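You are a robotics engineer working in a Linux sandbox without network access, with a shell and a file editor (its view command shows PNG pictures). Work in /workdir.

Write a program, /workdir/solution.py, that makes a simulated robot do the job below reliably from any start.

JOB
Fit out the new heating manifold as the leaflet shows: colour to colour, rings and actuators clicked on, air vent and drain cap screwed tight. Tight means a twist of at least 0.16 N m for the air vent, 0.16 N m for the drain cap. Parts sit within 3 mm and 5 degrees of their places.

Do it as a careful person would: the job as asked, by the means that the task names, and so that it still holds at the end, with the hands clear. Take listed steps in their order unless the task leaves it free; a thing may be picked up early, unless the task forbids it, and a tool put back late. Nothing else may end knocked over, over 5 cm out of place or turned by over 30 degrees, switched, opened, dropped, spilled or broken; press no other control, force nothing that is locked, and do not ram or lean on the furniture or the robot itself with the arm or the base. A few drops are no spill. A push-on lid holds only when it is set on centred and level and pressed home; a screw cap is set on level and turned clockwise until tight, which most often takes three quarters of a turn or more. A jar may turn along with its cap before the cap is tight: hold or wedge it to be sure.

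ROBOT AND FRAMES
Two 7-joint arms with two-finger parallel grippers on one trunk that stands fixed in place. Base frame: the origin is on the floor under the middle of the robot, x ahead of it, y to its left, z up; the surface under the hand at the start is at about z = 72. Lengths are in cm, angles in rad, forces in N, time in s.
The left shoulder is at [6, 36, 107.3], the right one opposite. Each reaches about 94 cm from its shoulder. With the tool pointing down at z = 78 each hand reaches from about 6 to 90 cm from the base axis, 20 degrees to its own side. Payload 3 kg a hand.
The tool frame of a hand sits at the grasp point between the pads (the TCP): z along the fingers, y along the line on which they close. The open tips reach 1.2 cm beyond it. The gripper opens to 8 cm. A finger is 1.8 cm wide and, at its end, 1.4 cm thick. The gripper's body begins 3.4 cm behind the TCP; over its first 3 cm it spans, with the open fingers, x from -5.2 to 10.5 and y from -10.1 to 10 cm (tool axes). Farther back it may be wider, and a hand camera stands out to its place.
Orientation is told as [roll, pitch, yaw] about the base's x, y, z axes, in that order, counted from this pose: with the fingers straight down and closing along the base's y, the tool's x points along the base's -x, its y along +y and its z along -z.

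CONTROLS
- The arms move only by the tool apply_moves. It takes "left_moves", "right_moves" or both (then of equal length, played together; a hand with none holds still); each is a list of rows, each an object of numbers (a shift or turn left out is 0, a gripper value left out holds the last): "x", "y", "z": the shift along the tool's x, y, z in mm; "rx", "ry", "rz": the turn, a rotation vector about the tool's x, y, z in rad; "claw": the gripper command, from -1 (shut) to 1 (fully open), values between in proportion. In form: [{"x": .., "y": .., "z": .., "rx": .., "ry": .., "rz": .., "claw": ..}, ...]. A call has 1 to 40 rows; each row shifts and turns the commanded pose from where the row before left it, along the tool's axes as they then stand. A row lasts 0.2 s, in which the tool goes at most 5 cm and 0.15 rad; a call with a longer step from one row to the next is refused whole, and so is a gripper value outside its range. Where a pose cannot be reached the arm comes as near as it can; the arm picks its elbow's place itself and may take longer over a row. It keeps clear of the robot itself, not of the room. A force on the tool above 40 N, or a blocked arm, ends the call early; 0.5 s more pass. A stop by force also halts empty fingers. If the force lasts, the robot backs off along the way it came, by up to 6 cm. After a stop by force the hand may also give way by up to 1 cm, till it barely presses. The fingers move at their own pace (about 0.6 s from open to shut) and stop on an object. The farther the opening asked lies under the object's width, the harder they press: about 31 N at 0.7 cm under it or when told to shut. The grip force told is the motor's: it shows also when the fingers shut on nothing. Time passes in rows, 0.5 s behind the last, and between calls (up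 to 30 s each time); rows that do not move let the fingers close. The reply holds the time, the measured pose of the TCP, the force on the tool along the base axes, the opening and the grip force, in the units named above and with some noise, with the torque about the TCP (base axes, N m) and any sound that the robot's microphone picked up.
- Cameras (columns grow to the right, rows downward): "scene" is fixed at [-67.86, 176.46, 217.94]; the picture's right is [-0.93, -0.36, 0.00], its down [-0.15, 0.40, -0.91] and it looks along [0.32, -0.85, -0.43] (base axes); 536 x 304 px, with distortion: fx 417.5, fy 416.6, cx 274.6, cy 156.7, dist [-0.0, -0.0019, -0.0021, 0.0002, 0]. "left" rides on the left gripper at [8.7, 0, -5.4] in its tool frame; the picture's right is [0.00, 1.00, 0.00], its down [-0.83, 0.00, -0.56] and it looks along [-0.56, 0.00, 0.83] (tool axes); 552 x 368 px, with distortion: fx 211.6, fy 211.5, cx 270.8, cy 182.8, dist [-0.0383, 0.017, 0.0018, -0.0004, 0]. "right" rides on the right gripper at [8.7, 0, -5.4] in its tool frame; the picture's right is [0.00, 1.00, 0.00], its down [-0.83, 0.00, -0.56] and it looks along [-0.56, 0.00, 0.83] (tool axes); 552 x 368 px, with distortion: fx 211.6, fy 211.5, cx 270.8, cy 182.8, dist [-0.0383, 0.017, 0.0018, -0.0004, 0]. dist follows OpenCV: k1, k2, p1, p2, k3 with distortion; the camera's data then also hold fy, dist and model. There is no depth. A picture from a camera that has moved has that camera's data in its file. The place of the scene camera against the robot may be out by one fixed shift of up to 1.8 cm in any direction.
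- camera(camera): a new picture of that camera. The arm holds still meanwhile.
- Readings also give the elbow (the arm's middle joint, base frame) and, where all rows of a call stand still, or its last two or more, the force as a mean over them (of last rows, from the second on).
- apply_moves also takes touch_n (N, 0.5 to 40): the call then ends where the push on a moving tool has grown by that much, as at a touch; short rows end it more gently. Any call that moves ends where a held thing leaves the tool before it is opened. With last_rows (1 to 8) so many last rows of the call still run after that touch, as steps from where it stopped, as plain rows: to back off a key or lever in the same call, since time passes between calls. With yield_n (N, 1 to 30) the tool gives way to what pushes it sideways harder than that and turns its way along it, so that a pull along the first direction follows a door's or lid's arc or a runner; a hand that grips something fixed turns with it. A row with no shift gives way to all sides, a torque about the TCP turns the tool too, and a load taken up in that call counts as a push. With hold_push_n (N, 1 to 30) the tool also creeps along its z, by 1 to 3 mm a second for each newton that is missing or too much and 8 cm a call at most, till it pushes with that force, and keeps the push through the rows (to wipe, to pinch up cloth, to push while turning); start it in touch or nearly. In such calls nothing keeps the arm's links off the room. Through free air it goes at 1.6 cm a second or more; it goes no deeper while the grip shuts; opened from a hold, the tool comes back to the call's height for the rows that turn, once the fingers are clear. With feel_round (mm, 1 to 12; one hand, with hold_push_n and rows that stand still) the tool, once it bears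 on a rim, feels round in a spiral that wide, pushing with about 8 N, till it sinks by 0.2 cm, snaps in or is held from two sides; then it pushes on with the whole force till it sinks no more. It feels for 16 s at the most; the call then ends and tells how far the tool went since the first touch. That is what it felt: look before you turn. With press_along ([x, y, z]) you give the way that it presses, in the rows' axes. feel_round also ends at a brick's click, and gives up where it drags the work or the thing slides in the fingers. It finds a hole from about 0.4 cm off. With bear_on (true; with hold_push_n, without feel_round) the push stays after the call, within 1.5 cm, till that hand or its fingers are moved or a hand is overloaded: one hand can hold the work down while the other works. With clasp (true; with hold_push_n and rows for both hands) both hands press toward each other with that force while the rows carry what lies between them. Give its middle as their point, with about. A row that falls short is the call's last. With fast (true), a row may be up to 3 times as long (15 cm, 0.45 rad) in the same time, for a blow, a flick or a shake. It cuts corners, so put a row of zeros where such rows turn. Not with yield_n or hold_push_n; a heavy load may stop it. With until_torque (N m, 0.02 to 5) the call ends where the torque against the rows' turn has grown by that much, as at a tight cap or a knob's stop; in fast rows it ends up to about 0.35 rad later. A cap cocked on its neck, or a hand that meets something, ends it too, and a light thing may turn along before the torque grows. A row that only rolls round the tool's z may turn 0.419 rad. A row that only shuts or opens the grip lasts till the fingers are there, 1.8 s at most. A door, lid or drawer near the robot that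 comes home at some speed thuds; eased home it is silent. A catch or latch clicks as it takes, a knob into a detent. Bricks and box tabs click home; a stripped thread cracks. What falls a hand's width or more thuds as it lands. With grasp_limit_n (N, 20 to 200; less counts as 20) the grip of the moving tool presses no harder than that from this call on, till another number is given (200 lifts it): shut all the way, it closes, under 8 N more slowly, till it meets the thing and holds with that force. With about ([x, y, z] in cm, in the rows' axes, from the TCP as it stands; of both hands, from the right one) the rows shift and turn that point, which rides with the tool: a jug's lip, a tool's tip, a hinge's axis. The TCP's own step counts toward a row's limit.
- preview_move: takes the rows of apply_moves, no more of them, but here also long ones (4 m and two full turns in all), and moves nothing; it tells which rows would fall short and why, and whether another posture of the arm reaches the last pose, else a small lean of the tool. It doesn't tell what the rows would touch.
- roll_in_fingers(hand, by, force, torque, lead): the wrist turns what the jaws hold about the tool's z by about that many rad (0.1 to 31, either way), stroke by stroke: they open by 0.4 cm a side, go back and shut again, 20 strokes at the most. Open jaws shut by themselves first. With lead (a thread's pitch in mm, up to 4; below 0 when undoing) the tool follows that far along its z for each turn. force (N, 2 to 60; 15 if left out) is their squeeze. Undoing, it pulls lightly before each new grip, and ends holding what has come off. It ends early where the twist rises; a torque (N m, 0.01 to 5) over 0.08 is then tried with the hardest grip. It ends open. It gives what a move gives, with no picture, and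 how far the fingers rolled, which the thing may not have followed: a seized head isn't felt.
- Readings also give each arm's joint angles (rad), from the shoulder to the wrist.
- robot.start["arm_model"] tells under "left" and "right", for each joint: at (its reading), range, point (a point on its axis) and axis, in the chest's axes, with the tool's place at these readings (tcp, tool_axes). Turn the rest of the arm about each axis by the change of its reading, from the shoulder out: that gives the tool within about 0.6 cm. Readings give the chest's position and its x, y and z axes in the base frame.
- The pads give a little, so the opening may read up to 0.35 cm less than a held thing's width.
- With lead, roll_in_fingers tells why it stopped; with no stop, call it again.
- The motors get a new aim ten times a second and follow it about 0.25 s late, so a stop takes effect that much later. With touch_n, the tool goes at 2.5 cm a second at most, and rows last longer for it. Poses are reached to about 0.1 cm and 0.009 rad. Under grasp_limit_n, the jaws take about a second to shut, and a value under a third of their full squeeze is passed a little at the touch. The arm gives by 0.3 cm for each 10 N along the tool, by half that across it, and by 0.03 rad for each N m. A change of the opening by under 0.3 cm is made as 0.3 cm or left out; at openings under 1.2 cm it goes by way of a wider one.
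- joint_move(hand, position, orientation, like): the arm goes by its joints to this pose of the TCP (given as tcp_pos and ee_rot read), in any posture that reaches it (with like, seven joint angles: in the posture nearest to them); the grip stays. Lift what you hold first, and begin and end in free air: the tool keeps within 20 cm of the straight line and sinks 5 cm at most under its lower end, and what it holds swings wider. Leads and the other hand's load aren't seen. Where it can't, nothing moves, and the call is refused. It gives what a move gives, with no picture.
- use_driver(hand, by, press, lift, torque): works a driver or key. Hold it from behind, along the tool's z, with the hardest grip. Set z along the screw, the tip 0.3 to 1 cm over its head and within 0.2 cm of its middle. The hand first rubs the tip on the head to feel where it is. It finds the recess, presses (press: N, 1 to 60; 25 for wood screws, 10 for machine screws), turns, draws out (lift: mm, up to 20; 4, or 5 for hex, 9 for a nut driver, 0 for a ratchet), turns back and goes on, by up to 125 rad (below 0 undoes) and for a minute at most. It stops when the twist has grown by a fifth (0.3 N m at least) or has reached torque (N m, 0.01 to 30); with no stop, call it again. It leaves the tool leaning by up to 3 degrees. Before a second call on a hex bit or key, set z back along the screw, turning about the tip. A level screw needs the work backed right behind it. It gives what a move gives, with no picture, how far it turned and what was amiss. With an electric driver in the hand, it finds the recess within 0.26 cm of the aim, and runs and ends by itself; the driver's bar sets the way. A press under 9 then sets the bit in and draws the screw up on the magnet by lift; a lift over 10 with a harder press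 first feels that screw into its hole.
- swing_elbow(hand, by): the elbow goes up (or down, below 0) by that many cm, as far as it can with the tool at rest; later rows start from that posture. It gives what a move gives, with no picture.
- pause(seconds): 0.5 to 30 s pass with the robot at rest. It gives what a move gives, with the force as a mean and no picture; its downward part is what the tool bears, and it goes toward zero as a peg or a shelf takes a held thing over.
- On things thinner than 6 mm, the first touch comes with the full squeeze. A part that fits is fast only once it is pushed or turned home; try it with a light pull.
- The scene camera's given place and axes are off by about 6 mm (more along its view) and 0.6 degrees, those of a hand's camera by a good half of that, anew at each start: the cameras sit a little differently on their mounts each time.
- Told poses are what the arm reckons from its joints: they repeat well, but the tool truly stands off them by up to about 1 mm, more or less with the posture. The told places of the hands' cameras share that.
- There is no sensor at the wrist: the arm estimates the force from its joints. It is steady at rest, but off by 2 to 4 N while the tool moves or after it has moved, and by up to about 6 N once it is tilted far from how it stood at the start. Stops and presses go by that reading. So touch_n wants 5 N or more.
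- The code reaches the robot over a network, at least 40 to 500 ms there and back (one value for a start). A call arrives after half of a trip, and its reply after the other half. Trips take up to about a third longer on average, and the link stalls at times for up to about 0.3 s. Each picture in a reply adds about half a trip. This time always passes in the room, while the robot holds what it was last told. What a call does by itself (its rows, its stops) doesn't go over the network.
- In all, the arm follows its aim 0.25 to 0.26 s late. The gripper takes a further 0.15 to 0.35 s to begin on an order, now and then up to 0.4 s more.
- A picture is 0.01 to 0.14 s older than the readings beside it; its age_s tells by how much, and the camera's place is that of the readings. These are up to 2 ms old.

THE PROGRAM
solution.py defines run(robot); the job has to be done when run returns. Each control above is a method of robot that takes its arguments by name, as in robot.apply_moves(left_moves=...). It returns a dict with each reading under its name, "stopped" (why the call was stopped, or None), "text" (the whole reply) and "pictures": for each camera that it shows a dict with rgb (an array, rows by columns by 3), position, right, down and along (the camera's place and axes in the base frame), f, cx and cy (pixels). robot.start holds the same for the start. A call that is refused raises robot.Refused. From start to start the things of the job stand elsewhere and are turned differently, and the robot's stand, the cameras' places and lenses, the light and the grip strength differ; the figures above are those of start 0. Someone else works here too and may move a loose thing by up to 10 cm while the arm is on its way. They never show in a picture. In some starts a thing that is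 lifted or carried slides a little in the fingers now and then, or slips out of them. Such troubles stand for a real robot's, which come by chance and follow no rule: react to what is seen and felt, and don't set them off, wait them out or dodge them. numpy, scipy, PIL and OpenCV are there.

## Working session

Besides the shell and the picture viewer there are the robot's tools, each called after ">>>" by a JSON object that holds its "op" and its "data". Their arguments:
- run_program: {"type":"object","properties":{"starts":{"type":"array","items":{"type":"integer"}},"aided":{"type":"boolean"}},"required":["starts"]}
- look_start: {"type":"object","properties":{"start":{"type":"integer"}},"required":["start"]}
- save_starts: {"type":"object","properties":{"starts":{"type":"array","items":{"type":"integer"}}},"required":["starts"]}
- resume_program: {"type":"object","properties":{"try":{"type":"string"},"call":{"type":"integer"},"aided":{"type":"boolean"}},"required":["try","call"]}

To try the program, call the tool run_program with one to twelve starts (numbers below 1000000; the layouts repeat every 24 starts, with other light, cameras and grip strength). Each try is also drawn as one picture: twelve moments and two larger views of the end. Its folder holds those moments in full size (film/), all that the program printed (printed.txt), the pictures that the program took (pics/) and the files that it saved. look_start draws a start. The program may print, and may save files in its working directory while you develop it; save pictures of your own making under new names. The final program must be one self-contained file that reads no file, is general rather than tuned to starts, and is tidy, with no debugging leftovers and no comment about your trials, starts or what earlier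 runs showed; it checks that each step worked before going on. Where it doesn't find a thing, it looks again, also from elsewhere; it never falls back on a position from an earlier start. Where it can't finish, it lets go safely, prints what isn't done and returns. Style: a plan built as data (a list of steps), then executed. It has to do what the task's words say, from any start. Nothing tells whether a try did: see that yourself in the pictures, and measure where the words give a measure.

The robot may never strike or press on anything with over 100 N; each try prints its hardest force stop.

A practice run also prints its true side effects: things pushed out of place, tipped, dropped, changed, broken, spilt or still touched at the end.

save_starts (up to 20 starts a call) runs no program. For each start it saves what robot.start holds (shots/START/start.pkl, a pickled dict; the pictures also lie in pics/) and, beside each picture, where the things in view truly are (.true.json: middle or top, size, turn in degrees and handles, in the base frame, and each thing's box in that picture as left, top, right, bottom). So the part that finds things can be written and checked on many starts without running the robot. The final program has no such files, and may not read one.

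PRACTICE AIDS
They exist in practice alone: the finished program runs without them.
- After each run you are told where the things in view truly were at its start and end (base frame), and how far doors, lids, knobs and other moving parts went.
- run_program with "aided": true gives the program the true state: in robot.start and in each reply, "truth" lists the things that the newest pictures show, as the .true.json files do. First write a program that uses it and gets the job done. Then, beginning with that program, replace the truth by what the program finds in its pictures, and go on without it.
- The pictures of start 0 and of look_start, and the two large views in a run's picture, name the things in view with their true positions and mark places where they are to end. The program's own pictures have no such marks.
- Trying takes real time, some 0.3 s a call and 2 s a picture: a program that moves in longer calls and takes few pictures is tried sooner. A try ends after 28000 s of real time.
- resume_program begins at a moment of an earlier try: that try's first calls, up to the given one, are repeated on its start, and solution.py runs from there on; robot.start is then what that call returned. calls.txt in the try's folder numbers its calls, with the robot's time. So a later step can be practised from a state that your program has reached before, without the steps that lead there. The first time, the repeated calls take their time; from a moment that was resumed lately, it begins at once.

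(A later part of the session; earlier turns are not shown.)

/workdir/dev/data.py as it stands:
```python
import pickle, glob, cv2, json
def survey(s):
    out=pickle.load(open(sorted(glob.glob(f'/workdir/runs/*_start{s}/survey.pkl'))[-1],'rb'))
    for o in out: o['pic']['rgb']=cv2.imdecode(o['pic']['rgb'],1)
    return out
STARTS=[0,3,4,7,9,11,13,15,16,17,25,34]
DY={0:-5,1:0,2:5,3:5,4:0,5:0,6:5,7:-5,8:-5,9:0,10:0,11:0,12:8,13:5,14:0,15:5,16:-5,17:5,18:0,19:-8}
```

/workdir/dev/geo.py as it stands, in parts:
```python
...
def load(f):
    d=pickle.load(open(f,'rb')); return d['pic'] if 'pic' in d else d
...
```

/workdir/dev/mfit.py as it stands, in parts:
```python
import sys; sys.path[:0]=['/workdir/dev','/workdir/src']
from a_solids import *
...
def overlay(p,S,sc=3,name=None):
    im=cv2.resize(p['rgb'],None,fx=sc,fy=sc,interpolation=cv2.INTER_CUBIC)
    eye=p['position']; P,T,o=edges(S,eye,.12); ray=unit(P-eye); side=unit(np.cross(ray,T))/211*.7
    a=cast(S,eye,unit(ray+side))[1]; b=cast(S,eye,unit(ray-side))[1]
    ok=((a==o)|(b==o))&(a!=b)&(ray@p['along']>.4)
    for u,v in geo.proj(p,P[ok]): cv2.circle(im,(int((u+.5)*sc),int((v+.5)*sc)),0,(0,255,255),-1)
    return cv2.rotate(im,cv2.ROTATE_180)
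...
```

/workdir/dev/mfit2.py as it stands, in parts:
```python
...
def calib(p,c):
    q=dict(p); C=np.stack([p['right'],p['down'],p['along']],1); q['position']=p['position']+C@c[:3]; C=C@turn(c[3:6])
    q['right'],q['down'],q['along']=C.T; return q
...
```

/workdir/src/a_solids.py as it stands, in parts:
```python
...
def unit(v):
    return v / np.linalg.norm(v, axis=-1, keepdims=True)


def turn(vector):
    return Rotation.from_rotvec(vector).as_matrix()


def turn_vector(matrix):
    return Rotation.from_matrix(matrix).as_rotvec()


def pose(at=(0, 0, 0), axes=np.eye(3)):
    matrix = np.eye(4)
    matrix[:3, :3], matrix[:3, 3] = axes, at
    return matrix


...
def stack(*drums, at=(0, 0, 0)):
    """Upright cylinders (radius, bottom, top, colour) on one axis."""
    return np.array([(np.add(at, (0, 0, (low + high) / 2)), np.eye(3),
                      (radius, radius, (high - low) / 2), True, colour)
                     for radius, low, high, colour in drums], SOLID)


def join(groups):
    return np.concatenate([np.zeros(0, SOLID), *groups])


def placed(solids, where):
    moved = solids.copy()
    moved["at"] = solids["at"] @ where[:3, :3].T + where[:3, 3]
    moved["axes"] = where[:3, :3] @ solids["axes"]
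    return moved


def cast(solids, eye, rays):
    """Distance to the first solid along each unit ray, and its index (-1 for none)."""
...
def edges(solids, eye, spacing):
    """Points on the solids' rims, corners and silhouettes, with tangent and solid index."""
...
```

View /workdir/tmp/a.png

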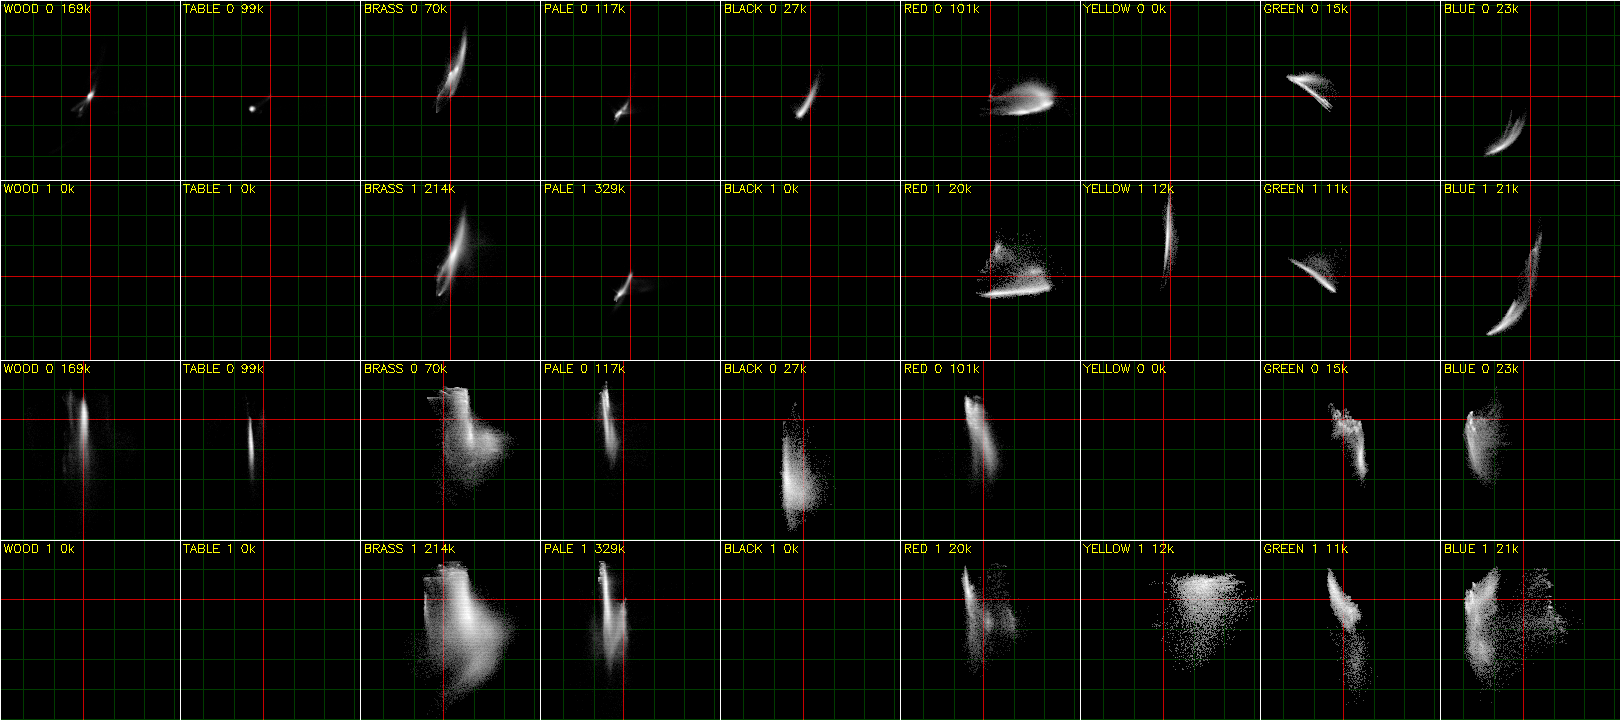

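```bash
cd /workdir && python3 - <<'E'
import pickle,numpy as np
X=pickle.load(open('/workdir/tmp/X.pkl','rb'))
N='WOOD TABLE BRASS PALE BLACK RED YELLOW GREEN BLUE'.split()
for (c,m),x in X.items():
    if len(x)<100: continue
    f=np.c_[x[:,1],x[:,0]-.35*x[:,1],x[:,2]]
    q=np.percentile(f,[5,16,50,84,95],axis=0)
    print(N[c],m,' | '.join(' '.join('%.2f'%v for v in q[:,i]) for i in range(3)))
E
cat > src/b_models.py <<'E'

# ---------------------------------------------------------------- the kit and the hand

BOARD_TOP, BOARD_THICKNESS = 72.9, 0.9
CIRCUITS = {"red": (7.5, RED), "yellow": (2.5, YELLOW), "green": (-2.5, GREEN), "blue": (-7.5, BLUE)}
SUPPLY, RETURN, WELL, STUD = 4.0, -4.0, 13.5, -13.5


def manifold_solids():
    """The bare manifold; its frame lies on the board under its middle, x from return to supply."""
    groups = [box((-2.3, 2.3), (-9.6, 9.6), (3.3, 3.6), PALE)]
    for x, colour in ((RETURN, BLUE), (SUPPLY, RED)):
        groups += [box((x - 1.68, x + 1.68), (-15.55, 15.5), (1.0, 4.4), PALE),
                   box((-7.75, 7.75), np.sign(x) * np.array([9.75, 11.75]), (0, 0.85), PALE),
                   stack((1.33, 4.4, 5.0, colour), (0.94, 5.0, 6.0, BRASS), at=(x, WELL, 0)),
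                   stack((1.29, 4.4, 4.95, BRASS), (0.52, 4.95, 5.9, BRASS), at=(x, STUD, 0)),
                   placed(stack((1.45, 15.5, 16.2, BRASS), (1.3, 16.2, 17.2, colour)),
                          pose((x, 0, 2.7), turn((-np.pi / 2, 0, 0))))]
        groups += [placed(stack((1.05, 5.68, 6.2, BRASS), (0.8, 6.2, 7.1, BRASS)),
                          pose((0, y, 2.7), turn((0, np.sign(x) * np.pi / 2, 0))))
                   for y, _ in CIRCUITS.values()]
    for y, colour in CIRCUITS.values():
        groups += [box((-1.08, 1.08), (y - 2.0, y + 2.0), (3.6, 3.62), colour),
                   stack((1.49, 4.4, 6.0, BRASS), at=(SUPPLY, y, 0)),
                   stack((1.8, 4.4, 4.95, colour), (1.8, 4.95, 5.05, BRASS), (1.45, 5.05, 6.0, BRASS),
                         at=(RETURN, y, 0))]
    return join(groups)


MANIFOLD = manifold_solids()
BOARD = box((-18.5, 10.5), (-39.0, 40.0), (-BOARD_THICKNESS, 0), WOOD)
TABLE_TOP = box((-25, 40), (-70, 70), (-4, -BOARD_THICKNESS), TABLE)
LEAFLET = placed(box((0, 0.4), (-20.7, 21.7), (0, 32.7), PALE), pose((11.5, 0, -0.9), turn((0, 0.62, 0))))
HOLDERS = join([stack((1.25, 0, 0.6, WOOD), at=(x, y, 0)) for x in (-14.2, -7.4, -0.6, 6.2) for y in (-22.5, 23.5)]
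               + [stack((0.8, 0, 1.2, WOOD), at=(x, 37.1, 0)) for x in (-7.4, -0.6)])
KIT = join([MANIFOLD, BOARD, TABLE_TOP, LEAFLET, HOLDERS])


def hand_solids(opening):
    """Gripper, camera and wrist in the tool frame."""
    groups = [box((-2.0, 2.0), (-10.2, 10.2), (-7.5, -3.4), ANY), box((-3.2, 3.2), (-10.2, 10.2), (-11, -7.5), ANY),
              box((-5.2, -2.0), (-1.8, 1.8), (-8.5, -4.6), ANY), box((7.5, 11.0), (-1.4, 1.4), (-8.5, -5.0), ANY),
              box((3.2, 7.5), (-1.4, 1.4), (-9.5, -7.5), ANY), stack((4.8, -25, -11, ANY))]
    for side in (-1, 1):
        finger = join([box((-0.9, 0.9), (0, side * 1.4), (-0.8, 1.2), ANY),
                       placed(box((-0.9, 0.9), (0, side * 1.3), (-3.6, 0), ANY),
                              pose((0, side * 0.3, -0.1), turn((side * 0.55, 0, 0))))])
        groups.append(placed(finger, pose((0, side * opening / 2, 0))))
    return join(groups)

E
cat > dev/handov.py <<'E'
from mfit2 import *
exec(open('/workdir/src/b_models.py').read())
import data
cal=pickle.load(open('/workdir/tmp/cal.pkl','rb'))
def toolpose(p):
    C=np.stack([p['right'],p['down'],p['along']],1); Ct=np.stack([[0,1,0],[-0.829,0,-0.559],[-0.559,0,0.829]],1); R=C@Ct.T
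    return pose(p['position']-R@[8.7,0,-5.4],R)
ims=[]
S=data.survey(25)
for i in (3,8):
    o=S[i]; p=o['pic']; W=join([placed(KIT,pose((78.8,-.5,72.9))),placed(hand_solids(8),toolpose(p))])
    ims.append(overlay(calib(p,cal[25,o['hand']]),W)[:800])
p=geo.load('/workdir/runs/012_start25/ins7.pkl'); ims.append(overlay(calib(p,cal[25,'left']),placed(hand_solids(4.06),toolpose(p)))[:400])
cv2.imwrite('/workdir/tmp/a.png',np.vstack(ims)[:,:,::-1])
E
cd dev && python3 handov.py
```

```text
WOOD 0 -0.10 -0.03 0.00 0.03 0.05 | -0.05 -0.02 -0.00 0.02 0.04 | -0.59 -0.25 0.01 0.15 0.23
TABLE 0 -0.24 -0.23 -0.22 -0.20 -0.19 | -0.27 -0.26 -0.24 -0.23 -0.21 | -0.65 -0.54 -0.39 -0.23 -0.12
BRASS 0 0.14 0.27 0.41 0.68 0.82 | -0.14 -0.11 -0.05 -0.01 0.02 | -0.64 -0.45 -0.22 0.32 0.45
BRASS 1 0.01 0.20 0.37 0.57 0.75 | -0.14 -0.10 -0.05 -0.01 0.05 | -1.01 -0.66 -0.28 0.12 0.38
PALE 0 -0.34 -0.32 -0.29 -0.24 -0.18 | -0.13 -0.11 -0.08 -0.04 -0.00 | -0.42 -0.26 0.13 0.37 0.45
PALE 1 -0.36 -0.32 -0.28 -0.13 -0.02 | -0.11 -0.09 -0.06 -0.00 0.02 | -0.74 -0.50 -0.15 0.27 0.44
BLACK 0 -0.32 -0.30 -0.22 -0.05 0.06 | -0.10 -0.07 -0.03 0.02 0.04 | -1.42 -1.29 -1.07 -0.81 -0.58
RED 0 -0.28 -0.26 -0.14 0.03 0.10 | 0.49 0.63 0.85 1.02 1.08 | -0.64 -0.41 -0.02 0.21 0.29
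RED 1 -0.31 -0.29 -0.23 0.06 0.39 | -0.00 0.20 0.61 0.90 1.03 | -0.63 -0.39 0.04 0.24 0.37
YELLOW 1 0.32 0.45 0.66 0.91 1.08 | -0.41 -0.35 -0.27 -0.20 -0.15 | -0.52 -0.19 0.16 0.30 0.35
GREEN 0 -0.10 0.00 0.24 0.29 0.32 | -1.12 -1.03 -0.88 -0.57 -0.41 | -0.80 -0.70 -0.35 -0.05 0.06
GREEN 1 -0.22 -0.18 -0.05 0.13 0.21 | -0.93 -0.78 -0.49 -0.30 -0.23 | -0.87 -0.30 -0.06 0.19 0.30
BLUE 0 -0.93 -0.90 -0.84 -0.69 -0.55 | -0.35 -0.29 -0.20 -0.09 -0.02 | -0.75 -0.57 -0.27 -0.03 0.08
BLUE 1 -0.93 -0.88 -0.74 -0.52 0.34 | -0.34 -0.25 -0.15 -0.05 0.02 | -0.95 -0.73 -0.14 0.13 0.28
```

View /workdir/tmp/a.png

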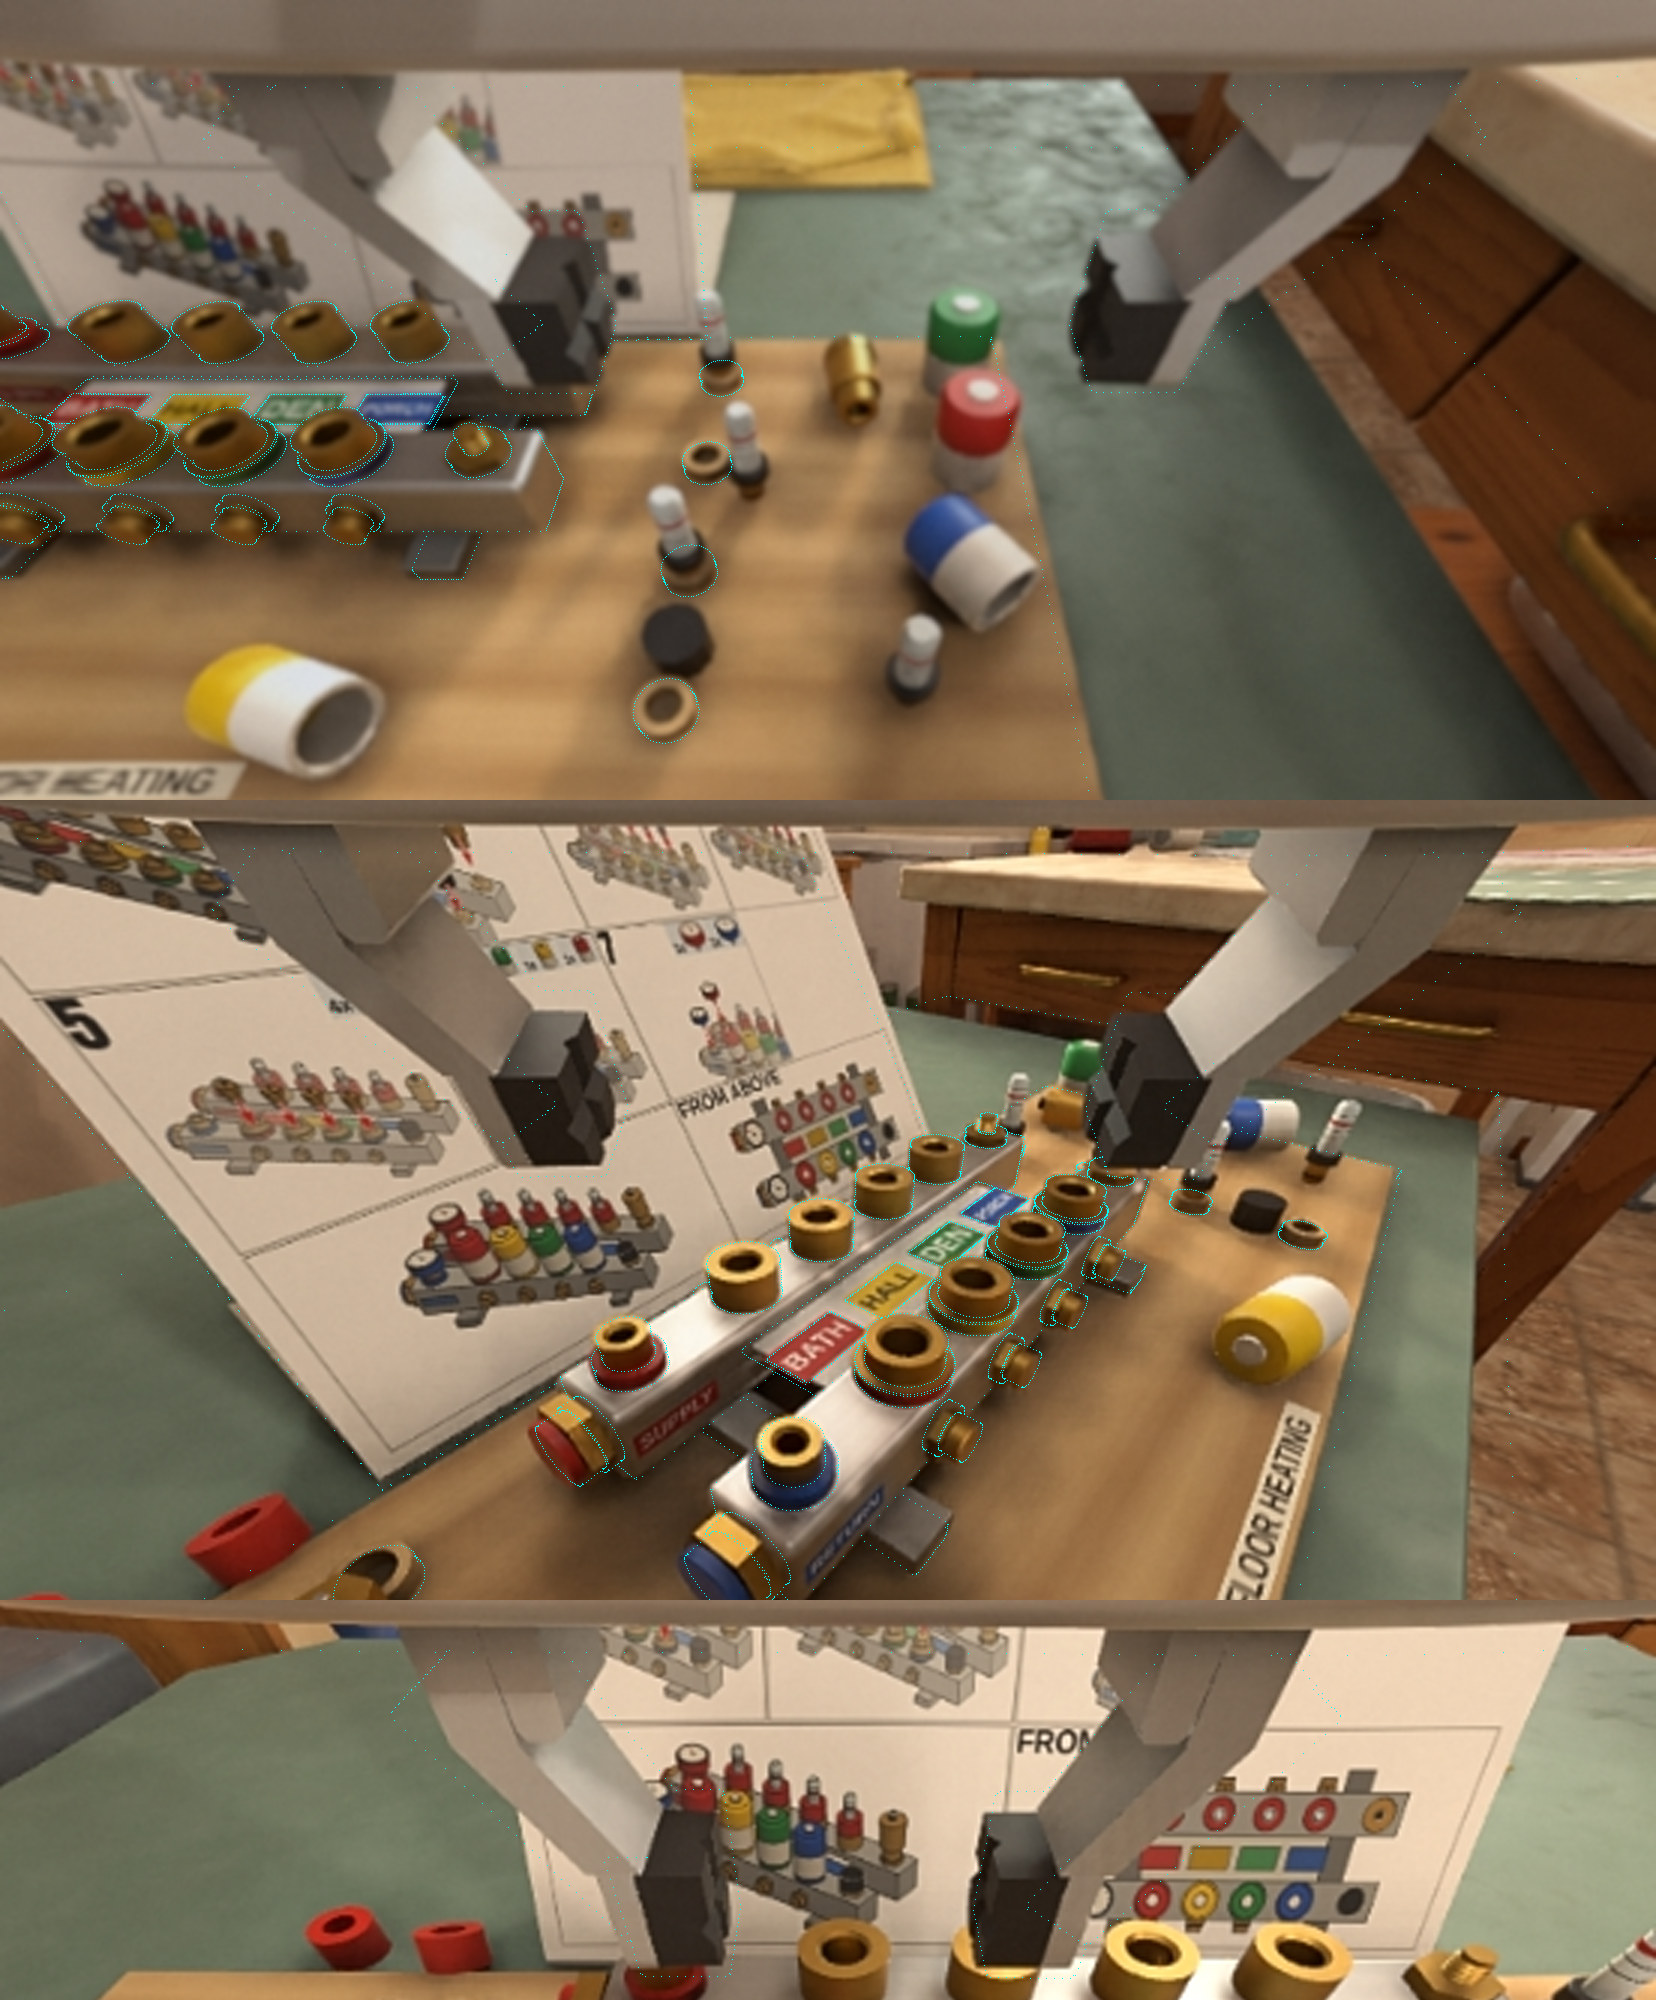

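```bash
cd /workdir && python3 - <<'E'
s=open('src/b_models.py').read()
s=s.replace('''                       placed(box((-0.9, 0.9), (0, side * 1.3), (-3.6, 0), ANY),
                              pose((0, side * 0.3, -0.1), turn((side * 0.55, 0, 0))))])''','''                       box((-1.0, 1.0), (side * 0.8, side * 2.6), (-3.4, -2.2), ANY),
                       placed(box((-0.9, 0.9), (0, side * 1.05), (-2.5, 0), ANY),
                              pose((0, side * 0.5, -0.6), turn((side * 0.53, 0, 0))))])''')
s=s.replace('''KIT = join([MANIFOLD, BOARD, TABLE_TOP, LEAFLET, HOLDERS])
''','''KIT = join([MANIFOLD, BOARD, TABLE_TOP, LEAFLET, HOLDERS])


@dataclass(eq=False)
class Kind:
    """A sort of part. Heights count from its foot; seat and mouth from the board."""
    name: str
    shape: np.ndarray
    marks: dict          # colour -> height of the patch by which the part is spotted
    side_rests: tuple    # tilts in which it can lie
    grips: tuple         # heights at which it may be gripped
    width: float         # width between the fingers
    fastening: str       # push, click or screw
    mouth: float         # height of its foot where it meets its seat's rim
    seat: float          # height of its foot when it is home

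    @property
    def height(self):
        return (self.shape["at"][:, 2] + self.shape["half"][:, 2]).max()

    @property
    def radius(self):
        return self.shape["half"][:, 0].max()


def actuator(name):
    colour = CIRCUITS[name][1]
    shape = stack((1.88, 0, 2.7, PALE), (1.88, 2.7, 4.7, colour), (1.65, 4.7, 5.0, colour), (0.75, 5.0, 5.2, PALE),
                  (1.5, -0.01, 0, ANY))
    return Kind(name + " actuator", shape, {colour: 3.9}, (90,), (4.1, 3.2), 3.7, "click", 6.0, 5.1)


def thermometer(name, colour):
    shape = stack((0.4, 0, 1.6, PALE), (1.8, 1.6, 2.78, colour), (1.5, 2.78, 2.8, PALE))
    return Kind(name + " thermometer", shape, {colour: 2.2, PALE: 2.7}, (49, 90), (2.25,), 3.5, "push", 6.0, 4.4)


CAP = Kind("drain cap", stack((1.37, 0, 1.8, BLACK), (0.6, -0.01, 0, ANY)),
           {BLACK: 0.9}, (90,), (1.1,), 2.68, "screw", 5.95, 5.05)
VENT = Kind("air vent", stack((1.0, 0, 1.4, BRASS), (1.48, 1.4, 4.3, BRASS), (0.42, 4.3, 5.1, BLACK)),
            {BRASS: 2.6}, (90,), (3.4, 2.7), 3.0, "screw", 5.95, 5.05)
METER = Kind("flow meter", stack((0.7, 0, 0.5, BRASS), (0.72, 0.5, 0.75, BLACK), (0.7, 0.75, 1.6, BRASS),
                                 (1.03, 1.6, 2.4, BLACK), (0.62, 2.4, 4.4, PALE), (0.62, 4.4, 4.65, RED),
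                                 (0.62, 4.65, 5.7, PALE)),
             {PALE: 4.0, BLACK: 2.0}, (78, 97), (4.6, 3.8), 1.2, "push", 6.0, 4.4)
RING = Kind("locking ring", stack((1.45, 0, 1.6, RED), (0.72, 1.6, 1.61, ANY), (1.1, -0.01, 0, ANY)),
            {RED: 0.8}, (90,), (1.0,), 2.8, "click", 10.1, 6.0)
INSERT = Kind("valve insert", stack((0.8, 0, 0.55, BRASS), (0.82, 0.55, 0.8, BLACK), (0.8, 0.8, 1.6, BRASS),
                                    (1.1, 1.6, 2.7, BRASS), (0.18, 2.7, 3.1, PALE)),
              {BRASS: 1.9}, (80,), (2.2,), 1.95, "push", 6.0, 4.4)
ACTUATORS = {name: actuator(name) for name in CIRCUITS}
RED_DIAL, BLUE_DIAL = thermometer("red", RED), thermometer("blue", BLUE)


@dataclass(eq=False)
class Part:
    kind: Kind
    pose: np.ndarray     # foot and axes in the base frame
    fitted: bool = False

    @property
    def solids(self):
        return placed(self.kind.shape, self.pose)

    @property
    def middle(self):
        return self.pose[:3, 3] + self.pose[:3, 2] * self.kind.height / 2

    @property
    def tilt(self):
        return math.acos(np.clip(self.pose[2, 2], -1, 1))
''')
open('src/b_models.py','w').write(s)
E
cat > src/c_vision.py <<'E'

# ---------------------------------------------------------------- seeing

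# Mean and spread of (warmth, tint, brightness) of each material, counted from the board's wood.
PALETTE = np.array([
    [(0.00, 0.00, -0.10), (0.045, 0.030, 0.30)],
    [(-0.22, -0.24, -0.40), (0.035, 0.030, 0.25)],
    [(0.47, -0.05, -0.20), (0.200, 0.055, 0.42)],
    [(-0.27, -0.07, 0.00), (0.070, 0.045, 0.33)],
    [(-0.20, -0.03, -1.15), (0.130, 0.065, 0.25)],
    [(-0.14, 0.78, -0.10), (0.160, 0.250, 0.38)],
    [(0.90, -0.38, 0.10), (0.280, 0.110, 0.30)],
    [(0.15, -0.80, -0.35), (0.170, 0.250, 0.38)],
    [(-0.80, -0.20, -0.30), (0.160, 0.130, 0.36)]], np.float32)


def tones(rgb):
    """Warmth, tint and brightness of each pixel; a camera's colour cast only shifts them."""
    log = np.log(rgb + 10)
    warmth = log[..., 1] - log[..., 2]
    return np.stack([warmth, log[..., 0] - log[..., 1] - 0.35 * warmth, log.max(-1)], -1)


def densities(tone):
    """How well each material explains each tone; the last column stands for anything else."""
    found = [(1 + (((tone - mean) / spread) ** 2).sum(-1) / 5) ** -4 / spread.prod() for mean, spread in PALETTE]
    return np.stack(found + [np.ones_like(found[0])], -1)


def wood_tone(pictures):
    """The tone of the board's wood in one camera: the shift that suits the palette best."""
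    tone = np.concatenate([tones(picture["rgb"][4::9, 4::9].astype(np.float32)).reshape(-1, 3)
                           for picture in pictures])
    best, step = np.median(tone, 0), np.array([0.08, 0.06, 0.2])
    moves = np.stack(np.meshgrid(*[np.arange(-2, 3)] * 2, np.arange(-1, 2)), -1).reshape(-1, 3)
    for _ in range(4):
        best = max(best + moves * step, key=lambda shift: np.log(densities(tone - shift).sum(-1)).sum())
        step /= 2
    return best.astype(np.float32)


@dataclass
class Camera:
    mount: np.ndarray                                      # told pose in the tool frame
    fix: np.ndarray = field(default_factory=pose)          # true pose in the told one
    wood: np.ndarray = None


def camera_pose(picture):
    return pose(picture["position"], np.transpose([picture["right"], picture["down"], picture["along"]]))


class View:
    """One picture of a hand camera, with the odds of each material at each pixel."""

    def __init__(self, picture, camera, opening):
        self.camera, self.told = camera, camera_pose(picture)
        self.tool = self.told @ np.linalg.inv(camera.mount)
        self.hand = placed(hand_solids(opening), self.tool)
        self.focal, self.centre = np.array([picture["f"], picture["fy"]]), np.array([picture["cx"], picture["cy"]])
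        self.distortion = picture["dist"]
        self.rgb = cv2.GaussianBlur(picture["rgb"].astype(np.float32), (0, 0), 0.6)
        density = densities(tones(self.rgb) - camera.wood)
        self.odds = (density / density.sum(-1, keepdims=True)).astype(np.float16)
        self.odds[..., ANY] = 0

    @property
    def pose(self):
        return self.told @ self.camera.fix

    @property
    def eye(self):
        return self.pose[:3, 3]

    def project(self, points):
        """Pixel of each point, and whether it lies in the picture."""
        local = (points - self.eye) @ self.pose[:3, :3]
        x, y = np.moveaxis(local[..., :2] / np.maximum(local[..., 2:], 0.01), -1, 0)
        k1, k2, p1, p2 = self.distortion[:4]
        r2 = x * x + y * y
        radial = 1 + k1 * r2 + k2 * r2 * r2
        pixel = np.stack([x * radial + 2 * p1 * x * y + p2 * (r2 + 2 * x * x),
                          y * radial + 2 * p2 * x * y + p1 * (r2 + 2 * y * y)], -1) * self.focal + self.centre
        size = np.array(self.rgb.shape[1::-1])
        return pixel, (local[..., 2] > 1) & (r2 < 3) & ((pixel > 2) & (pixel < size - 3)).all(-1)

    def odds_at(self, pixel, colour=slice(None)):
        column, row = np.moveaxis(np.clip(np.rint(pixel), 0, np.array(self.rgb.shape[1::-1]) - 1).astype(int), -1, 0)
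        return self.odds[row, column, colour].astype(np.float32)

    def evidence(self, part, scene):
        """By how much area (cm2) the part explains the picture better than the scene alone; its area in view."""
        ahead = part.middle - self.eye
        across = unit(np.cross(ahead, self.pose[:3, 0]))
        steps = np.linspace(-1, 1, 20) * math.hypot(part.kind.radius, part.kind.height / 2)
        grid = (ahead + steps[:, None, None] * across + steps[:, None] * unit(np.cross(ahead, across))).reshape(-1, 3)
        rays, solids, scene = unit(grid), part.solids, join([scene, self.hand])
        distance, index = cast(solids, self.eye, rays)
        pixel, inside = self.project(self.eye + grid)
        keep = inside & (index >= 0) & (solids["colour"][index] != ANY)
        behind, other = cast(scene, self.eye, rays[keep])
        seen = distance[keep] < behind + 0.2
        pixel = pixel[keep][seen]
        gain = (self.odds_at(pixel, solids["colour"][index[keep][seen]])
                - self.odds_at(pixel, np.append(scene["colour"], ANY)[other[seen]]))
        return np.array([gain.sum(), seen.sum()]) * (steps[1] - steps[0]) ** 2

    def edge_offsets(self, solids, scene, reach):
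        """Where the solids' visible colour edges lie in the picture, within reach pixels of the model's.

        Returns rows of (point, pixels per cm of its motion, offset in pixels, weight, outward sign)."""
        eye, everything = self.eye, join([solids, scene, self.hand])
        nearest = np.linalg.norm(solids["at"] - eye, axis=1).min()
        points, tangents, owners = edges(solids, eye, 2.5 * nearest / self.focal[0])
        rays = unit(points - eye)
        sides = unit(np.cross(rays, tangents))
        plus, minus = (cast(everything, eye, unit(rays + sign * sides / self.focal[0]))[1] for sign in (1, -1))
        colour = np.append(everything["colour"], ANY)
        pixel, inside = self.project(points)
        keep = (inside & ((plus == owners) | (minus == owners)) & (colour[plus] != colour[minus])
                & (np.maximum(plus, minus) < len(solids) + len(scene)))
        if not keep.any():
            return np.zeros((0, 9))
        points, sides, pixel, plus, minus, owners = (a[keep] for a in (points, sides, pixel, plus, minus, owners))
        normal = unit(self.project(points + 0.01 * tangents[keep])[0] - pixel)[:, ::-1] * (1, -1)
        scale = ((self.project(points + 0.01 * sides)[0] - pixel) * normal).sum(1) / 0.01
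        steps = np.arange(-reach - 2.5, reach + 2.6, 0.5)
        line = (pixel[:, None] + steps[:, None] * (normal * np.sign(scale)[:, None])[:, None]).astype(np.float32)
        lean = self.odds_at(line, colour[plus][:, None]) - self.odds_at(line, colour[minus][:, None])
        contrast = np.clip((lean[:, 8:] + lean[:, 6:-2] - lean[:, 2:-6] - lean[:, :-8]) / 2, 0, 1)
        shade = cv2.remap(self.rgb, line[..., 0], line[..., 1], cv2.INTER_CUBIC)
        slope = np.linalg.norm(shade[:, 5:-3] - shade[:, 3:-5], axis=2)
        steps, row = steps[4:-4], np.arange(len(points))
        best = np.argmax((contrast * slope * np.exp(-0.5 * (steps / reach) ** 2))[:, 1:-1], 1) + 1
        before, peak, after = (slope[row, best + i] for i in (-1, 0, 1))
        offset = steps[best] + np.clip(0.25 * (after - before) / np.maximum(2 * peak - before - after, 1e-3), -0.5, 0.5)
        return np.c_[points, sides * abs(scale)[:, None], offset, contrast[row, best], np.where(minus == owners, 1, -1)]


def motion_rows(found, pivot):
    """Change of each edge offset with a shift and a turn about the pivot."""
    return np.c_[found[:, 3:6], np.cross(found[:, :3] - pivot, found[:, 3:6])]


def robust_step(rows, found, spread, drift, reach):
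    """The step that best explains the edge offsets, held to a prior that lies drift behind."""
    rows, offset = np.c_[rows, found[:, 8]], found[:, 6]
    prior, drift = np.append(spread, 0.4) ** -2.0, np.append(drift, 0)
    step = np.zeros(rows.shape[1])
    for width in (reach, reach / 2, reach / 4):
        weight = 0.5 * found[:, 7] / (1 + ((offset - rows @ step) / width) ** 2) / max(1, width) ** 2
        step = np.linalg.solve(rows.T * weight @ rows + np.diag(prior), rows.T @ (weight * offset) - prior * drift)
    return step[:-1]


def nudged(where, step, pivot):
    return pose(pivot + step[:3], turn(step[3:])) @ pose(-pivot) @ where


def align(shape, where, views, scene, spread, reaches=(5, 3, 2, 2), axes=np.eye(3)):
    """Move a shape onto its edges in the views; spread tells how freely it shifts and turns about the axes."""
    middle, drift, basis = shape["at"].mean(0), np.zeros(6), np.kron(np.eye(2), axes)
    for reach in reaches:
        pivot = where[:3, :3] @ middle + where[:3, 3]
        found = np.concatenate([view.edge_offsets(placed(shape, where), scene, reach) for view in views])
        step = robust_step(motion_rows(found, pivot) @ basis, found, spread, drift, reach)
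        where, drift = nudged(where, basis @ step, pivot), drift + step
    return where


def spot_manifold(views):
    """The manifold's rough pose from its row of four coloured labels, or None."""
    x, y = np.arange(50, 105, 0.4), np.arange(-45, 45, 0.4)
    grid = np.stack(np.meshgrid(x, y, BOARD_TOP + 3.6, indexing="ij"), -1)[:, :, 0]
    odds = sum(view.odds_at(pixel) * inside[..., None] for view in views for pixel, inside in [view.project(grid)])
    odds = ndimage.uniform_filter(odds / len(views), (4, 8, 1))
    best = (0, None)
    for yaw in np.arange(-1.5, 1.5, 0.03):
        score = np.prod([ndimage.shift(odds[..., colour], np.array([math.sin(yaw), -math.cos(yaw)]) * along / 0.4,
                                       order=1) for along, colour in CIRCUITS.values()], 0)
        i, j = np.unravel_index(np.argmax(score), score.shape)
        if score[i, j] > max(best[0], 1e-4):
            best = score[i, j], pose((x[i], y[j], BOARD_TOP), turn(UP * yaw))
    return best[1]


def calibrate(manifold, views):
    """Refine the manifold's pose together with the true mounting of the views' camera."""
    camera, drift = views[0].camera, np.zeros(12)
    spread = np.array([1, 1, 0.1, 1e-3, 1e-3, 0.1] + [0.4] * 3 + [0.006] * 3)
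    for reach in (7, 6, 4, 3, 2, 2):
        solids, rest = placed(MANIFOLD, manifold), placed(KIT[len(MANIFOLD):], manifold)
        found = [view.edge_offsets(solids, rest, reach) for view in views]
        rows = [np.c_[motion_rows(f, manifold[:3, 3]), -motion_rows(f, view.eye) @ np.kron(np.eye(2), view.pose[:3, :3])]
                for f, view in zip(found, views)]
        step = robust_step(np.concatenate(rows), np.concatenate(found), spread, drift, reach)
        manifold, drift = nudged(manifold, step[:6], manifold[:3, 3]), drift + step
        camera.fix = camera.fix @ pose(step[6:9], turn(step[9:]))
    return manifold

E
cat > dev/lib.py <<'E'
import sys,glob,types,pickle,time
sys.path.insert(0,'/workdir/dev')
src=''.join(open(f).read() for f in sorted(glob.glob('/workdir/src/[a-z]_*.py')))
open('/workdir/tmp/sol.py','w').write(src)
sys.path.insert(0,'/workdir/tmp')
from sol import *
import data
MOUNT=pose((8.7,0,-5.4),np.stack([[0,1,0],[-0.829,0,-0.559],[-0.559,0,0.829]],1))
COL=np.array([(200,150,90),(90,130,110),(255,140,0),(230,230,230),(20,20,20),(255,0,0),(255,255,0),(0,200,0),(0,0,255),(255,0,255)])
def classim(v):
    o=v.odds.astype('f4'); o[...,ANY]=1-o.sum(-1); return cv2.rotate(np.clip(o@COL,0,255).astype('u1'),cv2.ROTATE_180)
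def save(ims,cols,name='a'):
    ims=list(ims)
    while len(ims)%cols: ims.append(ims[0]*0)
    cv2.imwrite(f'/workdir/tmp/{name}.png',np.vstack([np.hstack(ims[i:i+cols]) for i in range(0,len(ims),cols)])[:,:,::-1])
def draw(v,S,sc=2,scene=None,col=(0,255,255),im=None):
    if im is None: im=cv2.resize(v.rgb.clip(0,255).astype('u1'),None,fx=sc,fy=sc,interpolation=cv2.INTER_CUBIC)
    if not len(S): return im
    eye=v.eye; P,T,o=edges(S,eye,.1); ray=unit(P-eye); side=unit(np.cross(ray,T))/211*.7; A=join([S,v.hand]+([scene] if scene is not None else []))
    a=cast(A,eye,unit(ray+side))[1]; b=cast(A,eye,unit(ray-side))[1]
    uv,ins=v.project(P); ok=((a==o)|(b==o))&(a!=b)&ins
    q=((uv[ok]+.5)*sc).astype(int); im[q[:,1],q[:,0]]=col
    return im
def rot(im): return cv2.rotate(im,cv2.ROTATE_180)
def views_of(s):
    S=data.survey(s); V={}
    for h in ('right','left'):
        P=[o['pic'] for o in S if o['hand']==h]; cam=Camera(MOUNT); cam.wood=wood_tone(P[:3]); V[h]=[View(p,cam,8) for p in P]
    return S,V
E
cat > dev/t1.py <<'E'
from lib import *
ims=[]
for s in data.STARTS:
    t=time.time(); S,V=views_of(s); dy=data.DY[s%24]; t1=time.time()-t
    for h in V:
        t=time.time(); m=spot_manifold(V[h][:3]); m0=m[:3,3]-(78.8,dy-.5,72.9); t2=time.time()-t
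        t=time.time(); m=calibrate(m,V[h]); f=V[h][0].camera.fix
        print(s,h,V[h][0].camera.wood.round(2),m0[:2].round(1),(m[:3,3]-(78.8,dy-.5,72.9)).round(2),turn_vector(m[:3,:3]).round(4),f[:3,3].round(2),turn_vector(f[:3,:3]).round(3),'%.1f %.1f %.1f'%(t1,t2,time.time()-t),flush=True)
    if s in (7,15): ims+=[x for v in (V['right'][3],V['left'][0],V['left'][4]) for x in (rot(v.rgb.astype('u1')),classim(v))]
save(ims,3)
E
cd dev && export OMP_NUM_THREADS=1 && python3 t1.py
```

```text
0 right [0.4  0.12 5.16] [-0.   0.1] [-0.03  0.02  0.11] [0.0004 0.0012 0.0016] [ 0.02  0.23 -0.18] [-0.007  0.001 -0.003] 2.6 0.2 1.1
0 left [0.4  0.13 5.2 ] [-0.   0.1] [-0.14  0.02 -0.05] [ 0.0007  0.0006 -0.0018] [0.2  0.17 0.2 ] [ 0.002  0.002 -0.002] 2.6 0.2 0.9
3 right [0.4  0.09 4.94] [-0.4  0.1] [-0.11  0.02 -0.02] [-0.0013  0.001   0.0015] [-0.    0.35  0.4 ] [-0.004  0.002  0.001] 2.6 0.2 1.0
3 left [0.38 0.1  4.98] [-0.   0.5] [0.04 0.11 0.01] [-0.      0.0008  0.0002] [ 0.14  0.17 -0.12] [-0.004  0.002 -0.002] 2.6 0.2 1.1
4 right [0.39 0.09 5.13] [0.8 0.3] [ 0.04 -0.03  0.05] [0.0002 0.0004 0.0015] [-0.09 -0.2   0.57] [ 0.002  0.005 -0.004] 2.4 0.2 1.1
4 left [0.39 0.12 5.01] [ 0.8 -0.5] [ 0.1  -0.1   0.09] [-0.001  -0.0008  0.    ] [ 0.44 -0.07  0.06] [ 0.004  0.001 -0.004] 2.4 0.2 1.1
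7 right [0.4  0.12 5.11] [0.4 0.1] [ 0.05 -0.05  0.14] [0.0004 0.0005 0.0004] [0.19 0.13 0.17] [0.001 0.003 0.004] 2.5 0.2 1.1
7 left [0.21 0.21 5.06] [ 0.4 -0.3] [ 0.02  0.03 -0.06] [ 0.0013  0.0006 -0.0004] [ 0.22 -0.29  0.63] [-0.002  0.004  0.001] 2.5 0.2 1.0
9 right [0.41 0.1  5.2 ] [-0.  -0.5] [ 0.05 -0.1  -0.01] [0.0008 0.0006 0.005 ] [ 0.31  0.16 -0.75] [ 0.001  0.005 -0.002] 2.7 0.2 1.1
9 left [0.37 0.03 5.12] [-0.  -0.1] [ 0.01 -0.11  0.05] [-0.0014 -0.0007 -0.0029] [0.35 0.34 0.27] [-0.001 -0.003 -0.005] 2.7 0.2 1.1
11 right [0.39 0.14 5.31] [0.4 0.3] [-0.01 -0.02 -0.01] [0.0002 0.0005 0.002 ] [-0.1  -0.05 -0.06] [-0.001  0.005 -0.01 ] 2.6 0.2 1.1
11 left [0.33 0.07 5.19] [-0.   0.3] [-0.02  0.01  0.04] [ 0.      0.0003 -0.0009] [-0.1  -0.06  0.13] [-0.007 -0.002 -0.001] 2.6 0.2 1.1
13 right [0.4  0.11 5.27] [0.4 0.1] [0.02 0.08 0.11] [0.0002 0.0004 0.0014] [ 0.01  0.04 -0.72] [0.    0.003 0.002] 2.6 0.2 1.0
13 left [0.39 0.11 5.24] [0.4 0.1] [0.01 0.01 0.01] [ 0.0011  0.0006 -0.0002] [-0.1   0.09 -0.48] [ 0.01   0.003 -0.   ] 2.6 0.2 1.1
15 right [0.34 0.   5.23] [-0.   0.5] [0.06 0.02 0.04] [ 0.0008  0.0006 -0.0011] [-0.33  0.32  0.64] [-0.     0.007  0.002] 2.6 0.2 1.0
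15 left [0.43 0.11 5.27] [-0.   0.1] [-0.01  0.05  0.05] [ 0.0001  0.0006 -0.0006] [0.31 0.16 0.54] [-0.007  0.002  0.003] 2.6 0.2 1.2
16 right [0.43 0.14 5.06] [0.8 0.5] [ 0.03  0.07 -0.01] [ 0.0001  0.0004 -0.0003] [-0.11 -0.29  0.69] [-0.006 -0.005  0.001] 2.6 0.2 1.2
16 left [0.42 0.14 5.06] [ 0.8 -0.3] [ 0.08 -0.01  0.01] [-0.0005 -0.0002 -0.0005] [-0.   -0.17  0.04] [ 0.003  0.003 -0.   ] 2.6 0.2 1.1
17 right [0.38 0.11 4.94] [0.4 0.1] [-0.06 -0.06  0.02] [-0.0003  0.0007  0.0025] [0.05 0.21 0.33] [-0.001  0.003 -0.003] 2.5 0.2 1.0
17 left [0.4  0.09 5.09] [0.4 0.1] [-0.04  0.02  0.  ] [ 0.0004  0.0006 -0.0011] [ 0.28 -0.    0.44] [-0.001 -0.001  0.003] 2.5 0.2 1.2
25 right [0.37 0.13 5.14] [-0.  -0.1] [-0.01 -0.    0.03] [-0.0003  0.0005  0.0015] [-0.01  0.16 -0.3 ] [-0.006  0.001  0.   ] 2.6 0.2 1.0
25 left [0.42 0.14 5.08] [0.4 0.3] [ 0.09  0.02 -0.05] [-0.0007  0.0001 -0.0001] [ 0.25 -0.08 -0.11] [-0.003 -0.002 -0.003] 2.6 0.2 1.1
34 right [0.4  0.14 5.2 ] [0.4 0.3] [ 0.04  0.02 -0.03] [0.001  0.0003 0.0004] [-0.02  0.02 -0.14] [ 0.001  0.002 -0.002] 2.6 0.2 1.1
34 left [0.4  0.11 5.16] [ 0.4 -0.1] [-0.01 -0.07 -0.07] [ 0.     -0.     -0.0017] [ 0.31 -0.05 -0.09] [-0.001  0.007  0.002] 2.6 0.2 1.1
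```

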